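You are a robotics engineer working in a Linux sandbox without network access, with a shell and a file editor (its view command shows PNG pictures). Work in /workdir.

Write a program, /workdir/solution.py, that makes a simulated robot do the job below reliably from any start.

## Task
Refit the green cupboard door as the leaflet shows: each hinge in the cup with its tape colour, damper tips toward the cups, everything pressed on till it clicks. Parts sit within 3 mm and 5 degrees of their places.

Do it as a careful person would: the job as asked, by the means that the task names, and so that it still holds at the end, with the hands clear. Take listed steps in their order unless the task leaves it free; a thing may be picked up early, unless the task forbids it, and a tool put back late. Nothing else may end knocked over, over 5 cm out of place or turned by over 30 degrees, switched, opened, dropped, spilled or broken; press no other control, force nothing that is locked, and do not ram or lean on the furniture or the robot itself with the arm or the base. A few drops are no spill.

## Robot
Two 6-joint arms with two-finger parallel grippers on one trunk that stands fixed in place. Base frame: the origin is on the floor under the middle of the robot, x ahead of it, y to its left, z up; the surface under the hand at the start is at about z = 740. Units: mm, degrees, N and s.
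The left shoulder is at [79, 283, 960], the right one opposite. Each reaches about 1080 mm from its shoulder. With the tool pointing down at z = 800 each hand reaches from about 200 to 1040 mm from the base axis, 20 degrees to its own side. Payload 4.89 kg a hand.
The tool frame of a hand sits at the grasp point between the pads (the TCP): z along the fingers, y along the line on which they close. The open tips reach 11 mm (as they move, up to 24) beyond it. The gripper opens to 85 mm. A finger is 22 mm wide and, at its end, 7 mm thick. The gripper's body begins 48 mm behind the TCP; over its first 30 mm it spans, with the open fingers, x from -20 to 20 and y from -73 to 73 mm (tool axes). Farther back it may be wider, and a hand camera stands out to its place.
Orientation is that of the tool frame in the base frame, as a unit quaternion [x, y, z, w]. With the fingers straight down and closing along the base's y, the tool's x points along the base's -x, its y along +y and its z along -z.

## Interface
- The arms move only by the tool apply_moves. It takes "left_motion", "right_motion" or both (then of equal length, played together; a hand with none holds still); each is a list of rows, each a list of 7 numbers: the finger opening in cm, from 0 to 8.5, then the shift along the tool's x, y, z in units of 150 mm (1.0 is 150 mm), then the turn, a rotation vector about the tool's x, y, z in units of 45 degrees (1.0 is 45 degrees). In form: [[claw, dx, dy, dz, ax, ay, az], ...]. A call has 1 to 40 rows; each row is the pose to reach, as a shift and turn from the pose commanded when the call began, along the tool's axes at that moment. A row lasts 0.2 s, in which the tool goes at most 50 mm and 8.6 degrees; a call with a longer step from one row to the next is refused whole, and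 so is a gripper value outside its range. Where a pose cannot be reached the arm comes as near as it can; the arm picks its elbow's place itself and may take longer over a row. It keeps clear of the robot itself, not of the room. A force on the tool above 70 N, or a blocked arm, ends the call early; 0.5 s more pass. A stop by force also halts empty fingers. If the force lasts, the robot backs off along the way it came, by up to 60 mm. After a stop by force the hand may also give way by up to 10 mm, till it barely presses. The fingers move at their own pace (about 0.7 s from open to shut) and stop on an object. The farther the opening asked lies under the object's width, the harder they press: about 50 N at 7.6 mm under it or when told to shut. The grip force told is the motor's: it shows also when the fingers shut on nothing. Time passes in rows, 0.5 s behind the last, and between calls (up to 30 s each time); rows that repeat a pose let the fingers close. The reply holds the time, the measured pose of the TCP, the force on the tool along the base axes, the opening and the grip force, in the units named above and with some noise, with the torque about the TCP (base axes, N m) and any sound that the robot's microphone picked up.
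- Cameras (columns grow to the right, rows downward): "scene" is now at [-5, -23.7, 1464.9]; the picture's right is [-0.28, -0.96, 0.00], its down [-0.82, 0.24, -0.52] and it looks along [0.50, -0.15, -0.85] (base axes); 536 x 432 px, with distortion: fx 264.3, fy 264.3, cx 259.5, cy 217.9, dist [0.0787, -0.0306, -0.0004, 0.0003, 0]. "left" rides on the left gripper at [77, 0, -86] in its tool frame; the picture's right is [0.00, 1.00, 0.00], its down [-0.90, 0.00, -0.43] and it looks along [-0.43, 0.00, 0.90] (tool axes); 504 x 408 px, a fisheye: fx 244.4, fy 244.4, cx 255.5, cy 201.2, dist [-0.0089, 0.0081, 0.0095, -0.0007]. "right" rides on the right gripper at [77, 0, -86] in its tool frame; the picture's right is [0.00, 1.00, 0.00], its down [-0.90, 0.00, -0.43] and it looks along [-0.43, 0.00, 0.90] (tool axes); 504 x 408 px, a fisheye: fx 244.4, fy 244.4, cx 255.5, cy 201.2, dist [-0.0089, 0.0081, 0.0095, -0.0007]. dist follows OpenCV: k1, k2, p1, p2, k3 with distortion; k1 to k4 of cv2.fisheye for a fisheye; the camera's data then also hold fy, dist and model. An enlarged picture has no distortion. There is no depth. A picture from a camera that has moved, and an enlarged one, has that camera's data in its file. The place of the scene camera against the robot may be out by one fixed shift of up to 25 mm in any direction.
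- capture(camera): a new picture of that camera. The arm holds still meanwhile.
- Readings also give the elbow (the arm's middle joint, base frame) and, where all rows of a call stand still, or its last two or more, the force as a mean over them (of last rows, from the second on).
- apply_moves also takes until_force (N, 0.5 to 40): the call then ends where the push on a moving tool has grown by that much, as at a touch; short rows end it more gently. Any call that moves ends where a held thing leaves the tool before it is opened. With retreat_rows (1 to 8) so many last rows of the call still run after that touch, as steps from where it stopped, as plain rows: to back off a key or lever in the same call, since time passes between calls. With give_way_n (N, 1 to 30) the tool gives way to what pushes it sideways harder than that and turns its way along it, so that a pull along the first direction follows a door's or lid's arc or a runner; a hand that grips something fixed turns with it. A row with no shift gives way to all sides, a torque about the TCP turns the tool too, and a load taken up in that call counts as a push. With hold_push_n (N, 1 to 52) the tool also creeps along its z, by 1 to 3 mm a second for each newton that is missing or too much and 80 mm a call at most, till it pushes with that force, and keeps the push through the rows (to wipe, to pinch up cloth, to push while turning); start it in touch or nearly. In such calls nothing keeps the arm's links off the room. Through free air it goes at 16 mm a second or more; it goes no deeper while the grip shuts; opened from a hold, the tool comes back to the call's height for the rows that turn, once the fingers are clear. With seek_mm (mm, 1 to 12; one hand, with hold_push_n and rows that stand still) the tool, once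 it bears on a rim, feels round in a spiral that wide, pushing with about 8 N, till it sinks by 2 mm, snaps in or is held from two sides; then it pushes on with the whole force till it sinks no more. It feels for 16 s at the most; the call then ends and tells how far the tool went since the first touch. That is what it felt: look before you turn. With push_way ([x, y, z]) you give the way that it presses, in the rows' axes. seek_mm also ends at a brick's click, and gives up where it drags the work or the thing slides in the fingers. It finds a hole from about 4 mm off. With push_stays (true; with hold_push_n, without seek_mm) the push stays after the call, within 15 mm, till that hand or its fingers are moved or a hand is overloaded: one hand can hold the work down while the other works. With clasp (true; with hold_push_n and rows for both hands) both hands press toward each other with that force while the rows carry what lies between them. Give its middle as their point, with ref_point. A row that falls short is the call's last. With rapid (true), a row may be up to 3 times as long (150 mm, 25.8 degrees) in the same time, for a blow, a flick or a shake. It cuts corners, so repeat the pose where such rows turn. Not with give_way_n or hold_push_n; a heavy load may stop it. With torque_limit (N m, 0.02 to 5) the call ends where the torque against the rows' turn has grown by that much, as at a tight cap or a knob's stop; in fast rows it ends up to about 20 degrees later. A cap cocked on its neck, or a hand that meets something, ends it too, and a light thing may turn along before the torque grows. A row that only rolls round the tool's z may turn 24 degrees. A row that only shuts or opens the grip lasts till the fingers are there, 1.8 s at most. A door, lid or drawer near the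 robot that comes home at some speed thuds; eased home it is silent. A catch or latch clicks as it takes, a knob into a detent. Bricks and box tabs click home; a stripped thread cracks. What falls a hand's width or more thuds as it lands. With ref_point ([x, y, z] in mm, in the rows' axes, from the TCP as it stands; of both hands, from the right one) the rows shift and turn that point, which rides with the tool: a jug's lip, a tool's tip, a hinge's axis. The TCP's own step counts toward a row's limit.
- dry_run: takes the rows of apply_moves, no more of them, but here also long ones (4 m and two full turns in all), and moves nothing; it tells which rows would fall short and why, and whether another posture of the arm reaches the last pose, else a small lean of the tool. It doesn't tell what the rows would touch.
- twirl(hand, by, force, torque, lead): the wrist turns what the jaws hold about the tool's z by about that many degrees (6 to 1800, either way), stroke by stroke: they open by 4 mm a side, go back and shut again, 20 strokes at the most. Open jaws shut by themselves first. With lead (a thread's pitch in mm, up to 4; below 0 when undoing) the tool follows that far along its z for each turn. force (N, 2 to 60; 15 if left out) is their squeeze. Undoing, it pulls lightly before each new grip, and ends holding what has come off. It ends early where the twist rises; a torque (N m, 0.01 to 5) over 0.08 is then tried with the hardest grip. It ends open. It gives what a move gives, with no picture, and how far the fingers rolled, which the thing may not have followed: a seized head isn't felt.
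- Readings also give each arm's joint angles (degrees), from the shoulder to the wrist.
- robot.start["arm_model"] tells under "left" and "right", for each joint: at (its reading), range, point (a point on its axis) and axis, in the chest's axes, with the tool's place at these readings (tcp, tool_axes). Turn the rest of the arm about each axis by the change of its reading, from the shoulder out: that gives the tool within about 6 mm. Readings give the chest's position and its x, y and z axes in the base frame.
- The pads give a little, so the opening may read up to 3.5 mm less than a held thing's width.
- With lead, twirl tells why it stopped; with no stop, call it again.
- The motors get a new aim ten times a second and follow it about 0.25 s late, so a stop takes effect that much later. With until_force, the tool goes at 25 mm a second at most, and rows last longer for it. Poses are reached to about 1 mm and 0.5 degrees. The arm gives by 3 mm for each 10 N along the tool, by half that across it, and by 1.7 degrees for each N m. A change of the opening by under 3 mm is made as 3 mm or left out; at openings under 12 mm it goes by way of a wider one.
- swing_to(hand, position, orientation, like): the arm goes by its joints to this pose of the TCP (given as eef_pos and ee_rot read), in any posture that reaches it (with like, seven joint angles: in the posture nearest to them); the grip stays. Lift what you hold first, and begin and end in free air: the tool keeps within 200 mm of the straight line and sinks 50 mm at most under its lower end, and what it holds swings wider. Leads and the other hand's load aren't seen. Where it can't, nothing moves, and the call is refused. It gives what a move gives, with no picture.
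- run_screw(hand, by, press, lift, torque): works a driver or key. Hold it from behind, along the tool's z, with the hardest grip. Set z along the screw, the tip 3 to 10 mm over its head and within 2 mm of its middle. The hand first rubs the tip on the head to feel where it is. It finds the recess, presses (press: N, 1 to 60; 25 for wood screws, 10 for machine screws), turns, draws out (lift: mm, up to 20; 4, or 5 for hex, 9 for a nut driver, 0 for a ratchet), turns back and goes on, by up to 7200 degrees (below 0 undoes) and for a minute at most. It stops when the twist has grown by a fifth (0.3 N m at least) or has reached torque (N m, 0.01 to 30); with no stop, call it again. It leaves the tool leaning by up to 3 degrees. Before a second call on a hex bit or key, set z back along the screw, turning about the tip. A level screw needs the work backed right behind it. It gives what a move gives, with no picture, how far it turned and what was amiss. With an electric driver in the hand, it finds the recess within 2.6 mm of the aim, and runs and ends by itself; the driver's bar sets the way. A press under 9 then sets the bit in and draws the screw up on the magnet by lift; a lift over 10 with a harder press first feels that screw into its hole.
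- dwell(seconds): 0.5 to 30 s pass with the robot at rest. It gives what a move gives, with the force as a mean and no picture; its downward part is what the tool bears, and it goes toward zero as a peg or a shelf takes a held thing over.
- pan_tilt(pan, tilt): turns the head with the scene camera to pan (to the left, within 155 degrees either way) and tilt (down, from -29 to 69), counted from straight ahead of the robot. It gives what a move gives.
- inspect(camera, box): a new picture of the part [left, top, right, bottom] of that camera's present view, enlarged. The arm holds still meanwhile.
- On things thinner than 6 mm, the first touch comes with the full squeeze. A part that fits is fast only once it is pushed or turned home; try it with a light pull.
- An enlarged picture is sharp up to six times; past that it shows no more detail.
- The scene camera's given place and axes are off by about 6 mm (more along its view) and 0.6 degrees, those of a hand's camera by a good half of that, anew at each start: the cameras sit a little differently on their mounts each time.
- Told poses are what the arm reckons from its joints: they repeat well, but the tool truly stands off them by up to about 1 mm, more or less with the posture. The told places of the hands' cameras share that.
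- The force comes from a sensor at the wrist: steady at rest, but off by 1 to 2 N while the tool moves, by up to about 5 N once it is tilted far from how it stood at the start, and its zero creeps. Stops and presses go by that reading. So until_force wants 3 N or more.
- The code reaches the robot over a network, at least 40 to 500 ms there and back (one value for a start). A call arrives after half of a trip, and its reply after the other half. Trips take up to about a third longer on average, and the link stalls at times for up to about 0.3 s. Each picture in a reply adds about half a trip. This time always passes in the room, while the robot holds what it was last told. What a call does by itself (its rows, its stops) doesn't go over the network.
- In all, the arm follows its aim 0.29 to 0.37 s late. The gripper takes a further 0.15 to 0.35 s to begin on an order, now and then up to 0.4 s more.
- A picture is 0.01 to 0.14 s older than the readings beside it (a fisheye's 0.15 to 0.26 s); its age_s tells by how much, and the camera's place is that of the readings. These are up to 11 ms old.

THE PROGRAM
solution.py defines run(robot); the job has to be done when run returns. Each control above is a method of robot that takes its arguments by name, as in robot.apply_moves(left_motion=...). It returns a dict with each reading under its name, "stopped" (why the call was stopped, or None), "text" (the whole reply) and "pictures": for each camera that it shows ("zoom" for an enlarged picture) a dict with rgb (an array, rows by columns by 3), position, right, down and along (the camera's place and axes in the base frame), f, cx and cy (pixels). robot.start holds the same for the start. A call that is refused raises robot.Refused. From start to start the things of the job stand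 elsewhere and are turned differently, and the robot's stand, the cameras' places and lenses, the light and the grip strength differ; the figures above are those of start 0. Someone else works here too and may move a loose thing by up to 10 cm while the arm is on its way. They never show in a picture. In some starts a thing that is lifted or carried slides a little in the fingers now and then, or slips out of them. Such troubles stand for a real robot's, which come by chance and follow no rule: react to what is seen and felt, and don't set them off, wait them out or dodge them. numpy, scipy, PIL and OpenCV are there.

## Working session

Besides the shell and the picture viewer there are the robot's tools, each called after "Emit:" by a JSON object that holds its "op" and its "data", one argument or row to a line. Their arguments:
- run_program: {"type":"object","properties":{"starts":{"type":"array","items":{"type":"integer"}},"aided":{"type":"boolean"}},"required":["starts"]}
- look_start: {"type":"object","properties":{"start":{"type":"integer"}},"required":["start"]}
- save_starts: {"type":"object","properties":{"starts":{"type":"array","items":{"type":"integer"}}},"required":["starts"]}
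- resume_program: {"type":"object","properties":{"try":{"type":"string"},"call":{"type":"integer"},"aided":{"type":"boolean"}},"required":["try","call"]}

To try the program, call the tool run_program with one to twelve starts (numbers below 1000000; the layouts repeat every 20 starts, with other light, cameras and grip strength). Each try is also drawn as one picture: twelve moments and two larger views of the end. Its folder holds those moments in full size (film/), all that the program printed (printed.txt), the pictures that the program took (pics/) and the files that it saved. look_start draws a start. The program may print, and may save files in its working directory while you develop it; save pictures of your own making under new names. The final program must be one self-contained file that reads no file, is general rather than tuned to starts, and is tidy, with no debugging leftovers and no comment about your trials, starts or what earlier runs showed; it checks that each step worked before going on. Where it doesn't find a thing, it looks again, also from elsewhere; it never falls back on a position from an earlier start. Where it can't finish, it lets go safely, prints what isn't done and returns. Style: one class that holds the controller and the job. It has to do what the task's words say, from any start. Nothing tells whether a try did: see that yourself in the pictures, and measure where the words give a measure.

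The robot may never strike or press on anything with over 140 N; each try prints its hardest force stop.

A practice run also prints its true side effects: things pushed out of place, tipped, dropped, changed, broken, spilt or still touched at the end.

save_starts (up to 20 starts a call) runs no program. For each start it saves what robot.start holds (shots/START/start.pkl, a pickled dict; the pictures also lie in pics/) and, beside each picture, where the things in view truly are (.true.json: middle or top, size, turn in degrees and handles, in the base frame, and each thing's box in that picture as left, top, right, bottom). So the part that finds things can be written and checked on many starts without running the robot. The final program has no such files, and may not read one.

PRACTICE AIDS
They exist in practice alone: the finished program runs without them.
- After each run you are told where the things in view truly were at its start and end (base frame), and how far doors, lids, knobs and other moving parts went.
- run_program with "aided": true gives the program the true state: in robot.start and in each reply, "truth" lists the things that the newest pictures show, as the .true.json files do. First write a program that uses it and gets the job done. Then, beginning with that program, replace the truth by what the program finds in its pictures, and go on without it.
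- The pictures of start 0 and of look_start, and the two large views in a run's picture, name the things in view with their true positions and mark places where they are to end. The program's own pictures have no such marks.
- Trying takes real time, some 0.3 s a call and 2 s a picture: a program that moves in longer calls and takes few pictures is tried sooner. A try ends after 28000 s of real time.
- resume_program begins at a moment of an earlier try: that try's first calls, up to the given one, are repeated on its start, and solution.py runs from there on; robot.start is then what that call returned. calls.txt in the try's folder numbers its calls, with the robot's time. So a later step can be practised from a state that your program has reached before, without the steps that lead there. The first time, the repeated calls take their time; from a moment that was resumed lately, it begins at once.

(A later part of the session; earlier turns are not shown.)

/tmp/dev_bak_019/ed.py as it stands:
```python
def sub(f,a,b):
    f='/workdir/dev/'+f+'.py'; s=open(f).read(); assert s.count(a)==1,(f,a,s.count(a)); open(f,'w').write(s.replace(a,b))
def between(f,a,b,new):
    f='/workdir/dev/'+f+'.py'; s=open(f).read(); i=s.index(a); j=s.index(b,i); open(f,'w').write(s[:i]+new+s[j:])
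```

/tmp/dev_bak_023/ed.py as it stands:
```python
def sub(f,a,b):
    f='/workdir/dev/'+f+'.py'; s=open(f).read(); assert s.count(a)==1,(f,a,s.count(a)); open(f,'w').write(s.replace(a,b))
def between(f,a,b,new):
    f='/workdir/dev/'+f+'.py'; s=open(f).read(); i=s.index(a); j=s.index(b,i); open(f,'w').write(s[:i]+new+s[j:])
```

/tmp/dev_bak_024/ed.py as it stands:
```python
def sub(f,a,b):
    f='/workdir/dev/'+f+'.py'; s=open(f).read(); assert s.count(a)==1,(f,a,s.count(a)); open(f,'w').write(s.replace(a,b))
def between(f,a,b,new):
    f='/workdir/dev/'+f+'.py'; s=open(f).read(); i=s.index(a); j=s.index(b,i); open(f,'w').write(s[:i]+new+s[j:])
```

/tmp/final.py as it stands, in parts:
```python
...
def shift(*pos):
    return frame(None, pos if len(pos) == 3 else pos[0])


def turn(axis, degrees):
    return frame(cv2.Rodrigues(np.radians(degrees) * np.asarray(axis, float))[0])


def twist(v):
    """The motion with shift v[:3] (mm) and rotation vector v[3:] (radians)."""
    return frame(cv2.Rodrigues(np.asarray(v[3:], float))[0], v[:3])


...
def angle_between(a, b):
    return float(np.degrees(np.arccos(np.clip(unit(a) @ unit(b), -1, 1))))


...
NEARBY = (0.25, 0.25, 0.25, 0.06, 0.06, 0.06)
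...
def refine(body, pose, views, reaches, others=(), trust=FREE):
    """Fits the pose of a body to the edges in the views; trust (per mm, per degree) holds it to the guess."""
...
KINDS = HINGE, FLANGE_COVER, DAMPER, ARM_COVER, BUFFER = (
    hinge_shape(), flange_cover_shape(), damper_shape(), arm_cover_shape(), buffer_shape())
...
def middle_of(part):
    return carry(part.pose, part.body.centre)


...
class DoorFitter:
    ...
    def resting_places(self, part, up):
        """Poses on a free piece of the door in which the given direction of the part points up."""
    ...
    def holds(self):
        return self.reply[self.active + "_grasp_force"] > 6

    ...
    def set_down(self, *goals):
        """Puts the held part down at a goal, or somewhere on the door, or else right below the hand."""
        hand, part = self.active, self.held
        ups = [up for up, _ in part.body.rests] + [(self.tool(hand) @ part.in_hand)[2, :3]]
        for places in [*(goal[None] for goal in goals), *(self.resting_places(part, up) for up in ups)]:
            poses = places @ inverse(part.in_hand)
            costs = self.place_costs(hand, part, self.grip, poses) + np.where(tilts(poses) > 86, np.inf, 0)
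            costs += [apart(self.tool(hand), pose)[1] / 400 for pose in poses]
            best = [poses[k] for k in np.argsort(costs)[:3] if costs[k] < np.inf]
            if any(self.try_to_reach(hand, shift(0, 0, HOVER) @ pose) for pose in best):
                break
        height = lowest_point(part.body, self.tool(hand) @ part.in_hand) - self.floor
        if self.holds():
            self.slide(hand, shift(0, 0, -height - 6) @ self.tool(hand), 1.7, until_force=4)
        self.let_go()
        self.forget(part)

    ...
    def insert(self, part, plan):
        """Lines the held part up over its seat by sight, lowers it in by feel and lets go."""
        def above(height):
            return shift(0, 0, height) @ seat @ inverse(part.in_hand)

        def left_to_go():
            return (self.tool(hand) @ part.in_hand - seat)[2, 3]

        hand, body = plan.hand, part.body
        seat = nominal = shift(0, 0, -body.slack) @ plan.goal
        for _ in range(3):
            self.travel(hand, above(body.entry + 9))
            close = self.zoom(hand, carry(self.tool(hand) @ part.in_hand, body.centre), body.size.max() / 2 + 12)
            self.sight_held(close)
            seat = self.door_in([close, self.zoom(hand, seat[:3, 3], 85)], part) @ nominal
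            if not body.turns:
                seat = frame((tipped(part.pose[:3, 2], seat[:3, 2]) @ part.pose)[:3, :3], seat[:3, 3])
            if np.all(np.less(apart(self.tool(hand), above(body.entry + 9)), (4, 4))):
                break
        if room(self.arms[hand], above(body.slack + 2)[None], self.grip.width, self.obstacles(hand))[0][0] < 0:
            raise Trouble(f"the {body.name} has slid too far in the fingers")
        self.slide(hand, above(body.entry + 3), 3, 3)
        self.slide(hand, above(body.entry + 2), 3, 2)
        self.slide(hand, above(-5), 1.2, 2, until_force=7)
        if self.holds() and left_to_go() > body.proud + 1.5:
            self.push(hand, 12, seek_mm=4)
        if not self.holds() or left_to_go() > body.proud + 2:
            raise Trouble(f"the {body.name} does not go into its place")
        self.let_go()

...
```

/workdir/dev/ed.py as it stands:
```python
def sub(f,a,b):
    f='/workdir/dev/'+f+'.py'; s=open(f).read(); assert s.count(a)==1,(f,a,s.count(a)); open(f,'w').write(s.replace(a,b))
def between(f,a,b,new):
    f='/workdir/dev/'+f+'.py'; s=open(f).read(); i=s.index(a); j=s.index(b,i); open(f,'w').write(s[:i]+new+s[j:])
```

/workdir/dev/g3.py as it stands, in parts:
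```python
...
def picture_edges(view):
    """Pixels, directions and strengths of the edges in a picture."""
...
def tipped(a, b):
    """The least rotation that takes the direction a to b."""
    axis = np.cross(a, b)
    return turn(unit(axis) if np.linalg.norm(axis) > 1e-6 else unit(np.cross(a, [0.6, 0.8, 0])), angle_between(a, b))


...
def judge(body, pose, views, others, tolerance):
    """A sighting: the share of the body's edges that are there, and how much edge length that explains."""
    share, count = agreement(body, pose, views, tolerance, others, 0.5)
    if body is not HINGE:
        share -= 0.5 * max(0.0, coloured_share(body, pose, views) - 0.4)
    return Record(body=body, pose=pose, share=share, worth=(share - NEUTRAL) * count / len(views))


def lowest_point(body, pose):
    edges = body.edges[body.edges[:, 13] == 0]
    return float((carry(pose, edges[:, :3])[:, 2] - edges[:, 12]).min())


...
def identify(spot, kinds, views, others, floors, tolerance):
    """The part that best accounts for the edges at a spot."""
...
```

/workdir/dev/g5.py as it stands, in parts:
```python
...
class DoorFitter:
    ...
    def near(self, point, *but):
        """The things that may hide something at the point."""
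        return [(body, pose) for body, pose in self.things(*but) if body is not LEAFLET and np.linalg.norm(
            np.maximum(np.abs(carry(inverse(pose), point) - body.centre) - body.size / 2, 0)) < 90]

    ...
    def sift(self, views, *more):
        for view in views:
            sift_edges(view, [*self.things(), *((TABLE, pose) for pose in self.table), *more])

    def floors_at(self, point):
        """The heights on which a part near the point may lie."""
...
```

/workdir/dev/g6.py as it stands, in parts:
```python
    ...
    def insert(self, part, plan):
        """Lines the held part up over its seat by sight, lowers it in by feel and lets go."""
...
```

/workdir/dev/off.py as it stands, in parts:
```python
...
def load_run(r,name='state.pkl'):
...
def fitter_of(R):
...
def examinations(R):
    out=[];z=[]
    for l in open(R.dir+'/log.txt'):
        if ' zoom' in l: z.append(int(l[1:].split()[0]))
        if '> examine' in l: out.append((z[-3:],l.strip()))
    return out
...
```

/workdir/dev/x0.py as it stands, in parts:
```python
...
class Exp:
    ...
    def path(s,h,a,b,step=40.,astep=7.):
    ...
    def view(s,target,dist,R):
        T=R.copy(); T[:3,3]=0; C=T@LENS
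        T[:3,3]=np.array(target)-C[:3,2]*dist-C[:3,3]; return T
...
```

View /tmp/m.png

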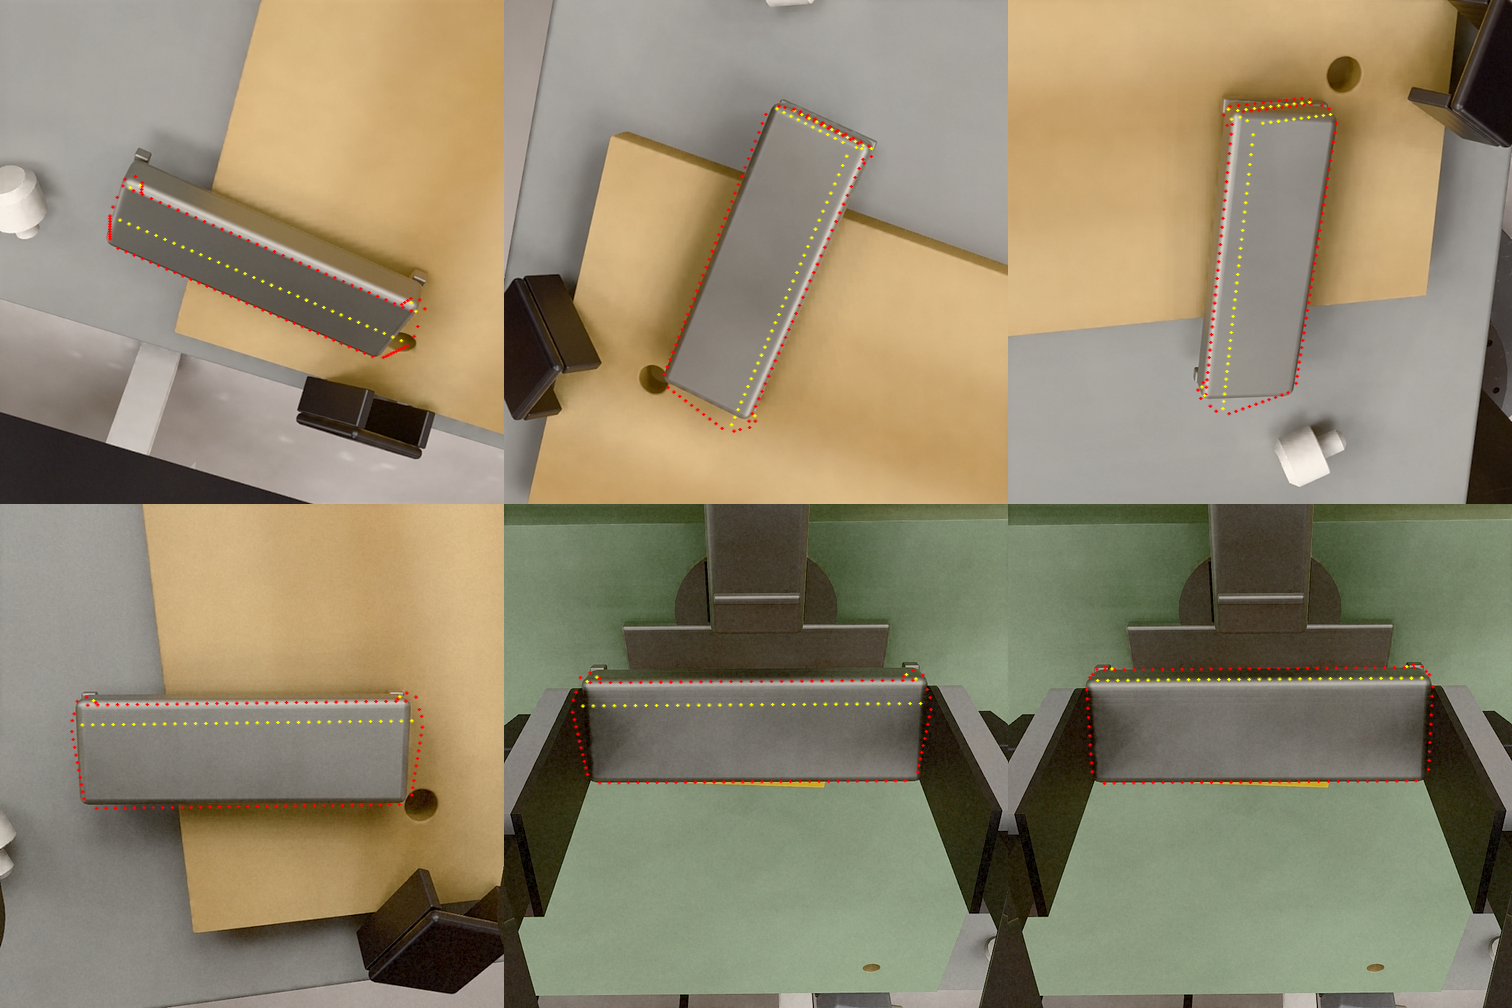

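```bash
cd /workdir; grep -n '^def ' dev/g1.py dev/g3.py | cut -c1-150; sed -n '/^def prepare_search/,/^def locate_door/p' dev/g3.py | head -170
```

```text
dev/g1.py:5:def edge_rows(points, tangent, first, second, radius=0.0, side=0.0):
dev/g1.py:11:def between(a, b, spacing):
dev/g1.py:16:def box(xs, ys, zs, rounding=0.0, spacing=2.0):
dev/g1.py:31:def circle(centre, axis, radius, spacing):
dev/g1.py:39:def lathe(origin, axis, profile, spacing=2.0):
dev/g1.py:58:def disc(centre, radius, spacing=2.0):
dev/g1.py:64:def placed_edges(rows, pose):
dev/g1.py:69:def placed(solid, pose):
dev/g1.py:75:def shape(solids, marks=(), **more):
dev/g1.py:88:def joined(things):
dev/g1.py:94:def ray_hits(body, points, eye):
dev/g1.py:105:def edge_points(rows, eye):
dev/g1.py:118:def visible_edges(body, eye, screens=()):
dev/g1.py:136:def project(view, points):
dev/g1.py:141:def in_picture(view, pixels, margin=0):
dev/g1.py:146:def sample(image, pixels):
dev/g1.py:151:def match_edges(view, body, to_camera, reach, screens=()):
dev/g1.py:184:def misses(match, to_camera):
dev/g1.py:190:def robust_step(residuals, size, weight, width, stiffness):
dev/g1.py:202:def screens_for(others, pose):
dev/g1.py:206:def refine(body, pose, views, reaches, others=(), trust=FREE):
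dev/g1.py:229:def agreement(body, pose, views, tolerance, others=(), discount=None):
dev/g1.py:247:def best_fit(body, guesses, views, reaches, others, trust):
dev/g3.py:8:def tint(rgb):
dev/g3.py:13:def is_coloured(view, pixels):
dev/g3.py:17:def pixels_of(view, points):
dev/g3.py:21:def on_level(view, pixels, height):
dev/g3.py:27:def picture_edges(view):
dev/g3.py:42:def sift_edges(view, things, only_grey=True):
dev/g3.py:69:def level_grid(corner, size, cell):
dev/g3.py:74:def direction_bins(tangent):
dev/g3.py:78:def edge_map(view, corner, size, cell):
dev/g3.py:92:def spread(strength):
dev/g3.py:97:def find_outline(outline, views, corner, extent, yaws, cell=4.0):
dev/g3.py:115:def loose_spots(views, corner, extent, cell=4.0):
dev/g3.py:130:def sphere(count):
dev/g3.py:137:def tipped(a, b):
dev/g3.py:143:def prepare_search(body):
dev/g3.py:164:def template_scores(body, view, centre, steps):
dev/g3.py:184:def same_pose(body, a, b, distance, angle):
dev/g3.py:192:def guess_poses(body, views, spot, radius, floors, count):
dev/g3.py:221:def coloured_share(body, pose, views):
dev/g3.py:229:def judge(body, pose, views, others, tolerance):
dev/g3.py:237:def lowest_point(body, pose):
dev/g3.py:242:def polish(sighting, views, others, floors, tolerance):
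dev/g3.py:267:def identify(spot, kinds, views, others, floors, tolerance):
dev/g3.py:285:def camera_pose(picture):
dev/g3.py:290:def view_of(picture, rgb):
dev/g3.py:296:def fisheye_pixel(lens, point):
dev/g3.py:302:def grey_of(views):
dev/g3.py:312:def green_slab(picture, height):
dev/g3.py:329:def locate_door(view, guess, radius, yaws):
dev/g3.py:340:def calibrate(views, door):
def prepare_search(body):
    """Lists the ways in which a part can lie, and its outline from every side."""
    ups = np.vstack([np.eye(3), -np.eye(3), sphere(130)])
    if body.turns == 0:
        ups = np.array([turn(Y, a)[:3, 2] for a in range(0, 181, 15)])
    elif body.turns == 2:
        ups = ups[ups[:, 0] + 0.01 * ups[:, 1] >= 0]
    ups = ups[np.abs(ups) @ (body.size > 65) < 0.5]
    body.cell = float(np.clip(body.size.max() / 30, 1.5, 3.5))
    yaws = np.linspace(0, 360, int(np.pi * np.linalg.norm(body.size[:2]) / body.cell / 2.2), endpoint=False)
    body.lies = np.array([(turn(Z, yaw) @ tipped(up, Z))[:3, :3] for up in ups for yaw in yaws])
    body.sights, body.outlines, body.lengths = sphere(200), [], []
    for sight in body.sights:
        index, points, _ = visible_edges(body, body.centre + 300 * sight)
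        length = np.cumsum(np.linalg.norm(np.cross(body.edges[index, 3:6], sight), axis=1))
        chosen = np.searchsorted(length, length[-1] * (np.arange(TEMPLATE_POINTS) + 0.5) / TEMPLATE_POINTS)
        body.outlines.append(np.stack([points[chosen] - body.centre, body.edges[index[chosen], 3:6]]))
        body.lengths.append(length[-1])
    body.outlines, body.lengths = np.array(body.outlines), np.array(body.lengths)


def template_scores(body, view, centre, steps):
    """The support for each way the part can lie, at each cell of a level window round the centre."""
    rim = int(0.75 * np.linalg.norm(body.size) / body.cell) + 1
    width, reach = 2 * steps + 1, rim + steps
    strength, seen = edge_map(view, centre - reach * body.cell * (X + Y), (2 * reach + 1,) * 2, body.cell)
    support = np.where(seen, np.rint(4 * spread(strength)), 1).astype(np.uint8)
    windows = np.lib.stride_tricks.sliding_window_view(support, (width, width), (1, 2)).reshape(-1, width ** 2)
    eye = view.pose[:3, 3] - centre
    sight = np.argmax(eye @ body.lies @ body.sights.T, axis=1)
    points, tangent = np.moveaxis(body.outlines[sight] @ body.lies.transpose(0, 2, 1)[:, None], 1, 0)
    flat, ahead = (eye + (p - eye) * eye[2] / (eye[2] - p[..., 2:]) for p in (points, points + tangent))
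    cells = np.clip(np.rint(flat[..., :2] / body.cell).astype(int) + rim, 0, 2 * rim)
    rows = np.ravel_multi_index((direction_bins(ahead - flat), cells[..., 0], cells[..., 1]),
                                (BINS, 2 * rim + 1, 2 * rim + 1))
    scores = np.zeros((len(rows), width ** 2), np.uint8)
    for column in rows.T:
        scores += windows[column]
    return scores.reshape(-1, width, width), body.lengths[sight]


def same_pose(body, a, b, distance, angle):
    if np.linalg.norm(carry(a, body.centre) - carry(b, body.centre)) > distance:
        return False
    if body.turns == 0:
        return angle_between(a[:3, 2], b[:3, 2]) < angle
    return any(apart(a @ turn(Z, 180 * k), b)[1] < angle for k in range(body.turns))


def guess_poses(body, views, spot, radius, floors, count):
    """The likeliest poses of a part whose middle is near the spot and that lies on one of the floors."""
    def worth(scores, lengths):
        return (scores / (4.0 * TEMPLATE_POINTS) - NEUTRAL) * lengths

    centre = np.r_[spot[:2], np.mean(floors) + 12]
    steps = int((radius + 7) / body.cell) + 1
    maps = [template_scores(body, v, centre, steps) for v in views]
    hope = sum(worth(scores.max((1, 2)), lengths) for scores, lengths in maps)
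    cells, found = np.arange(-steps, steps + 1), []
    for k in np.argsort(-hope)[:120]:
        depth = -((body.corners - body.centre) @ body.lies[k, 2]).min()
        rises = np.arange(min(floors) - 3, max(floors) + 2, 3.0) + depth - centre[2]
        total = 0
        for view, (scores, lengths) in zip(views, maps):
            eye = view.pose[:3, 3] - centre
            i, j = (np.clip(np.rint(e + (cells - e) * eye[2] / (eye[2] - rises[:, None])).astype(int) + steps,
                            0, 2 * steps) for e in eye[:2] / body.cell)
            total = total + worth(scores[k][i[:, :, None], j[:, None]], lengths[k])
        level, i, j = np.unravel_index(total.argmax(), total.shape)
        middle = centre + [cells[i] * body.cell, cells[j] * body.cell, rises[level]]
        found.append((total.max() / len(views), frame(body.lies[k], middle) @ shift(-body.centre)))
    best = []
    for score, pose in sorted(found, key=lambda f: -f[0]):
        if len(best) < count and not any(same_pose(body, pose, other, 6, 22) for _, other in best):
            best.append((score, pose))
    return best


def coloured_share(body, pose, views):
    """How much of what the views show within the body's outline is coloured, as wood is."""
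    corners = carry(pose, body.corners).reshape(-1, 8, 3)
    bulky = body.halves.prod(1) > 0.2 * body.halves.prod(1).max()
    inside = (0.6 * corners + 0.4 * corners.mean(1, keepdims=True))[bulky].reshape(-1, 3)
    return float(np.mean([is_coloured(v, pixels_of(v, inside)).mean() for v in views]))


def judge(body, pose, views, others, tolerance):
    """A sighting: the share of the body's edges that are there, and how much edge length that explains."""
    share, count = agreement(body, pose, views, tolerance, others, 0.5)
    if body is not HINGE:
        share -= 0.5 * max(0.0, coloured_share(body, pose, views) - 0.4)
    return Record(body=body, pose=pose, share=share, worth=(share - NEUTRAL) * count / len(views))


def lowest_point(body, pose):
    edges = body.edges[body.edges[:, 13] == 0]
    return float((carry(pose, edges[:, :3])[:, 2] - edges[:, 12]).min())


def polish(sighting, views, others, floors, tolerance):
    """Shakes a fitted pose a few times in case a better fit lies close by, and tries it flat on a floor."""
    def merit(candidate):
        return candidate.share - 0.03 * max(0, min(floors) - 1 - lowest_point(body, candidate.pose))

    body, dice = sighting.body, np.random.default_rng(0)
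    reaches = (3 * tolerance + 0.8, 3 * tolerance, 2 * tolerance, 1.5 * tolerance)
    lever = np.hypot(np.roll(body.size, 1), np.roll(body.size, 2)) / 2
    for _ in range(6):
        shake = twist(dice.normal(size=6) * np.r_[0.8, 0.8, 1.2, 1.8 / lever])
        pose = sighting.pose @ shift(body.centre) @ shake @ shift(-body.centre)
        rival = judge(body, refine(body, pose, views, reaches, others, NEARBY), views, others, tolerance)
        sighting = max(sighting, rival, key=merit)
    up = sighting.pose[2, :3]
    face = np.sign(up) * (np.abs(up) == np.abs(up).max())
    if angle_between(up, face) < 22 and body is not HINGE and body is not BUFFER:
        pose = sighting.pose @ shift(body.centre) @ tipped(face, up) @ shift(-body.centre)
        pose = shift(min(np.array(floors) - lowest_point(body, pose), key=abs) * Z) @ pose
        trust = np.r_[np.where(face, 1, 0.25), np.where(face, 0.06, 100)]
        level = judge(body, refine(body, pose, views, reaches, others, trust), views, others, tolerance)
        if level.share > merit(sighting) - 0.05:
            return level
    return sighting


def identify(spot, kinds, views, others, floors, tolerance):
    """The part that best accounts for the edges at a spot."""
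    guesses = [(score, body, pose) for body in kinds
               for score, pose in guess_poses(body, views, spot, body.size.max() / 2, floors, 5)]
    guesses.sort(key=lambda g: -g[0])
    sightings = []
    for score, body, pose in guesses[:12]:
        if score > max(6, 0.5 * guesses[0][0]):
            pose = refine(body, pose, views, (1.3 * body.cell, body.cell, 1.3, 1.0, 1.7 * tolerance), others, NEARBY)
            sightings.append(judge(body, pose, views, others, tolerance))
    sightings.sort(key=lambda s: -s.worth)
    leaders = [s for k, s in enumerate(sightings) if s.worth > 0.4 * sightings[0].worth
               and not any(t.body is s.body and same_pose(s.body, s.pose, t.pose, 5, 25) for t in sightings[:k])]
    return max((polish(s, views, others, floors, tolerance) for s in leaders[:3]), key=lambda s: s.worth, default=None)


# ---------------------------------------------------------------- cameras

def camera_pose(picture):
    axes = np.column_stack([picture["right"], picture["down"], picture["along"]])
    return frame(Rotation.from_matrix(axes).as_matrix(), picture["position"])


def view_of(picture, rgb):
    return Record(rgb=rgb, smooth=cv2.GaussianBlur(rgb, (0, 0), 0.8), f=picture["f"], screens=[],
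                  centre=np.array([picture["cx"], picture["cy"]]), told=camera_pose(picture),
                  pose=camera_pose(picture))


def fisheye_pixel(lens, point):
    angle = np.radians(angle_between(point, Z))
    bent = angle * (1 + sum(k * angle ** (2 * n + 2) for n, k in enumerate(lens["dist"])))
    return np.array([lens["cx"], lens["cy"]]) + lens["f"] * bent * unit(point[:2])


def grey_of(views):
    """The tint that grey things have in these pictures."""
    tints = np.concatenate([tint(v.rgb[::6, ::6]).reshape(-1, 3) for v in views])
    grey = np.ones(3)
    for share in (50, 40, 30):
        off = np.linalg.norm(tints - grey, axis=1)
        grey = np.median(tints[off <= np.percentile(off, share)], axis=0)
    return grey


def green_slab(picture, height):
```

```bash
cd /workdir; sed -n '/^def refine/,$p' dev/g1.py
```

```text
def refine(body, pose, views, reaches, others=(), trust=FREE):
    """Fits the pose of a body to the edges in the views; trust (per mm, per degree) holds it to the guess."""
    guess, pivot = pose, shift(body.centre)
    stiffness = np.diag((np.array(trust) * np.repeat([1, 57.3], 3)) ** 2)
    for reach in reaches:
        matches = [match_edges(v, body, inverse(v.pose) @ pose, reach, screens_for([*others, *v.screens], pose))
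                   for v in views]
        matches = [m for m in matches if m]
        if not matches:
            break
        before = [inverse(m.view.pose) @ pose @ pivot for m in matches]

        def residuals(step):
            change = twist(step) @ inverse(pivot)
            return np.concatenate([misses(m, b @ change) for m, b in zip(matches, before)])

        pull = stiffness @ untwist(inverse(pose @ pivot) @ guess @ pivot)
        step = robust_step(residuals, 6, np.concatenate([m.weight for m in matches]),
                           max(0.15, reach / 3), (stiffness, pull))
        pose = pose @ pivot @ twist(step) @ inverse(pivot)
    return pose


def agreement(body, pose, views, tolerance, others=(), discount=None):
    """The share of the body's visible edges that the views show within the tolerance, and their number."""
    total = count = 0.0
    for view in views:
        match = match_edges(view, body, inverse(view.pose) @ pose, 2 * tolerance,
                            screens_for([*others, *view.screens], pose))
        if match:
            weight = np.where(match.soft, 0.5, 1.0)
            allowed = tolerance + 0.4 * match.soft
            support = match.strength * np.exp(-0.5 * (match.miss / allowed) ** 2)
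            if discount:
                borrowed = sample(view.known, match.found[None])[0] > 0
                support = np.where(borrowed, np.minimum(support, discount), support)
            total += weight @ support
            count += weight.sum()
    return total / max(count, 1.0), count


def best_fit(body, guesses, views, reaches, others, trust):
    """The best of the fits that start from the guesses, after the share of its edges that the views show."""
    poses = [refine(body, guess, views, reaches, others, trust) for guess in guesses]
    return max(((agreement(body, pose, views, 0.35, others)[0], pose) for pose in poses), key=lambda fit: fit[0])
```

```bash
cd /workdir; python3 - <<'E'
import sys; sys.path.insert(0,'dev')
from ed import *
between('g3','def polish(','def identify(','''def levelled(body, pose, floors):
    """The pose tipped onto its nearest face and set on the nearest floor; that face; and the angle of the tip."""
    up = pose[2, :3]
    face = np.sign(up) * (np.abs(up) == np.abs(up).max())
    pose = pose @ shift(body.centre) @ tipped(face, up) @ shift(-body.centre)
    return shift(min(np.array(floors) - lowest_point(body, pose), key=abs) * Z) @ pose, face, angle_between(up, face)


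def polish(sighting, views, others, floors, tolerance):
    """Rolls and shakes a fitted pose in case a better fit lies close by, and tries it flat on a floor."""
    def merit(candidate):
        return candidate.share - 0.03 * max(0, min(floors) - 1 - lowest_point(body, candidate.pose))

    def fit(pose, trust=NEARBY, first=()):
        return judge(body, refine(body, pose, views, (*first, *reaches), others, trust), views, others, tolerance)

    def moved(change):
        return sighting.pose @ shift(body.centre) @ change @ shift(-body.centre)

    body, dice = sighting.body, np.random.default_rng(0)
    reaches = (3 * tolerance + 0.8, 3 * tolerance, 2 * tolerance, 1.5 * tolerance)
    lever = np.hypot(np.roll(body.size, 1), np.roll(body.size, 2)) / 2
    if body is FLANGE_COVER:
        rolled = [shift(0, 0, up) @ moved(turn(Y, roll)) for roll in range(-36, 37, 12) for up in (-3.5, 0, 3.5)]
        sighting = max([sighting, *(fit(pose, first=[2.5]) for pose in rolled)], key=merit)
    for _ in range(6):
        shaken = moved(twist(dice.normal(size=6) * np.r_[0.8, 0.8, 1.2, 1.8 / lever]))
        sighting = max(sighting, fit(shaken), key=merit)
    pose, face, angle = levelled(body, sighting.pose, floors)
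    if angle < 35 and body is not HINGE and body is not BUFFER:
        level = fit(pose, np.r_[np.where(face, 1, 0.25), np.where(face, 0.06, 100)])
        sighting = max(sighting, fit(level.pose), key=merit)
        if level.share > merit(sighting) - 0.05:
            return level
    return sighting


''')
E
grep -n "def between" -A12 dev/ed.py | head -20; sed -n '/^def polish/,/^def identify/p' dev/g3.py | tail -8
cat > /tmp/t1.py <<'EOF'
import time
R=load_run('029_start64'); e=fitter_of(load_run('029_start64','state282.pkl'))
parts=e.parts; 
for z,l in examinations(R):
    vs=[R.view(n) for n in z]
    for v in vs: v.edges=picture_edges(v)
    pt=np.array(vs[0].point)
    e.parts=[p for p in parts if np.linalg.norm(middle_of(p)-pt)>35 and not p.side]
    e.sift(vs); t=time.time()
    s=identify(pt,[b for b in KINDS if b is not HINGE or vs[0].half>60],vs,e.near(pt),e.floors_at(pt),0.3)
    print(l[10:130]); print('    ',s and (s.body.name,round(s.share,2),round(s.worth,1),middle_of(s),round(angle_between(s.pose[:3,2],Z),1)),round(time.time()-t,1))
EOF
dev/o < /tmp/t1.py
```

```text
3:def between(f,a,b,new):
4-    f='/workdir/dev/'+f+'.py'; s=open(f).read(); i=s.index(a); j=s.index(b,i); open(f,'w').write(s[:i]+new+s[j:])
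        level = fit(pose, np.r_[np.where(face, 1, 0.25), np.where(face, 0.06, 100)])
        sighting = max(sighting, fit(level.pose), key=merit)
        if level.share > merit(sighting) - 0.05:
            return level
    return sighting


def identify(spot, kinds, views, others, floors, tolerance):
left [279.38  66.4  747.  ] (flange cover 0.72 42.30 [280.05  67.75 744.58] 0.00) [346s]
     ('flange cover', np.float64(0.71), np.float64(41.5), array([280.05,  67.75, 744.58]), 0.0) 2.3
left [430.47  67.29 761.98] (damper 0.77 56.12 [430.4   67.14 762.1 ] 0.00) [374s]
     ('damper', np.float64(0.76), np.float64(55.8), array([430.41,  67.14, 762.09]), 0.0) 1.3
left [498.82 165.85 751.72] (arm cover 0.80 38.11 [498.34 166.08 751.94] 25.04) [404s]
     ('arm cover', np.float64(0.8), np.float64(37.8), array([498.33, 166.07, 751.95]), 25.0) 1.1
left [542.13  51.71 761.45] (hinge 0.67 110.90 [541.23  52.21 761.25] 9.12) [438s]
     ('hinge', np.float64(0.67), np.float64(110.9), array([541.23,  52.21, 761.25]), 9.1) 1.8
right [ 241.77 -602.58  750.91] None [478s]
     None 0.7
right [ 259.34 -501.07  754.4 ] (arm cover 0.81 46.49 [ 259.23 -500.87  755.11] 31.37) [506s]
     ('arm cover', np.float64(0.81), np.float64(46.4), array([ 259.23, -500.87,  755.11]), 31.4) 1.1
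right [ 267.99 -333.68  753.56] (damper 0.83 61.91 [ 265.05 -337.02  751.92] 0.00) [537s]
     ('damper', np.float64(0.83), np.float64(61.9), array([ 265.05, -337.02,  751.92]), 0.0) 1.2
right [ 307.67 -461.06  754.58] (flange cover 0.58 25.75 [ 308.92 -461.93  758.12] 24.32) [565s]
     ('flange cover', np.float64(0.79), np.float64(51.5), array([ 308.47, -461.35,  753.69]), 3.1) 3.1
right [ 449.15 -580.92  757.84] (hinge 0.74 133.85 [ 448.91 -580.27  757.35] 15.06) [599s]
     ('hinge', np.float64(0.73), np.float64(132.1), array([ 448.88, -580.25,  757.35]), 15.1) 1.7
right [ 660.46 -688.45  763.04] None [638s]
     None 0.8
right [270.23 -80.43 746.49] (buffer 0.77 31.37 [269.71 -80.02 746.56] 89.80) [682s]
     ('buffer', np.float64(0.77), np.float64(31.4), array([269.71, -80.02, 746.56]), 89.8) 0.9
right [ 290.85 -404.31  751.71] (buffer 0.81 34.55 [ 292.26 -400.85  747.09] 90.14) [727s]
     ('buffer', np.float64(0.81), np.float64(34.5), array([ 292.26, -400.85,  747.09]), 90.1) 1.0
right [ 482.2  -276.6   804.02] (flange cover 0.78 48.00 [ 464.47 -271.27  775.65] 2.00) [1497s]
     ('flange cover', np.float64(0.77), np.float64(44.5), array([ 464.48, -271.27,  775.65]), 1.9) 2.8
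right [ 400.38 -180.75  777.65] (arm cover 0.86 48.51 [ 401.02 -180.2   777.69] 0.00) [2439s]
     ('arm cover', np.float64(0.86), np.float64(48.5), array([ 401.02, -180.2 ,  777.69]), 0.0) 1.2
```

```bash
cd /workdir; python3 - <<'E'
import sys; sys.path.insert(0,'dev')
from ed import *
sub('g6','''        if self.holds() and left_to_go() > body.proud + 1.5:
''','''        if body is not FLANGE_COVER and self.holds() and left_to_go() > body.proud + 1.5:
''')
sub('g6','''        """Puts the held part down at a goal, or somewhere on the door, or else right below the hand."""
        hand, part = self.active, self.held
''','''        """Puts the held part down at a goal, or somewhere on the door; if it is caught, right below the hand."""
        hand, part = self.active, self.held
        free = bool(np.linalg.norm(self.reply[hand + "_ft_force"]) < 10)
''')
sub('g6','''*(self.resting_places(part, up) for up in ups)]:''','''*(self.resting_places(part, up) for up in ups)] * free:''')
E
dev/b; dev/final /tmp/final.py; python3 dev/lint.py /tmp/final.py; cp -r dev /tmp/dev_bak_035; cat dev/sum
```

```text
built
1914 lines
unused top ['run']
unused methods ['__init__']
unused attrs []
no docstring: ['__init__']
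#!/usr/bin/env python3
# short summary of runs: dev/sum 018
import sys,glob,re
for d in sorted(glob.glob(f'/workdir/runs/{sys.argv[1]}*'),key=lambda d:int(d.split('start')[1])):
    try: L=open(d+'/log.txt').read().split('\n')
    except OSError: continue
    N=[l[4:] for l in L if l.startswith('  >')]
    print(d.split('/')[-1],'dry',sum(' dry ' in l for l in L),'seek',sum(n.startswith('seek') for n in N),'searches',sum(n.startswith('outline') for n in N)//5,
          'staged',[n.split(' False')[0][5:] for n in N if n.startswith('plan') and 'False' in n],'aside',[n.split(' cost')[0][6:] for n in N if n.startswith('aside')],
          'maxcost',max([float(m) for n in N if n.startswith(('plan','aside')) for m in re.findall(r'cost ([\d.]+)',n)] or [0]))
    for n in N:
        if 'TROUBLE' in n or 'NO VIEWS' in n: print('     ',n[:110])
    for l in L:
        if 'passed its limit' in l or 'thud' in l or 'blocked' in l or 'out of reach' in l: print('     ',l[:200])
```

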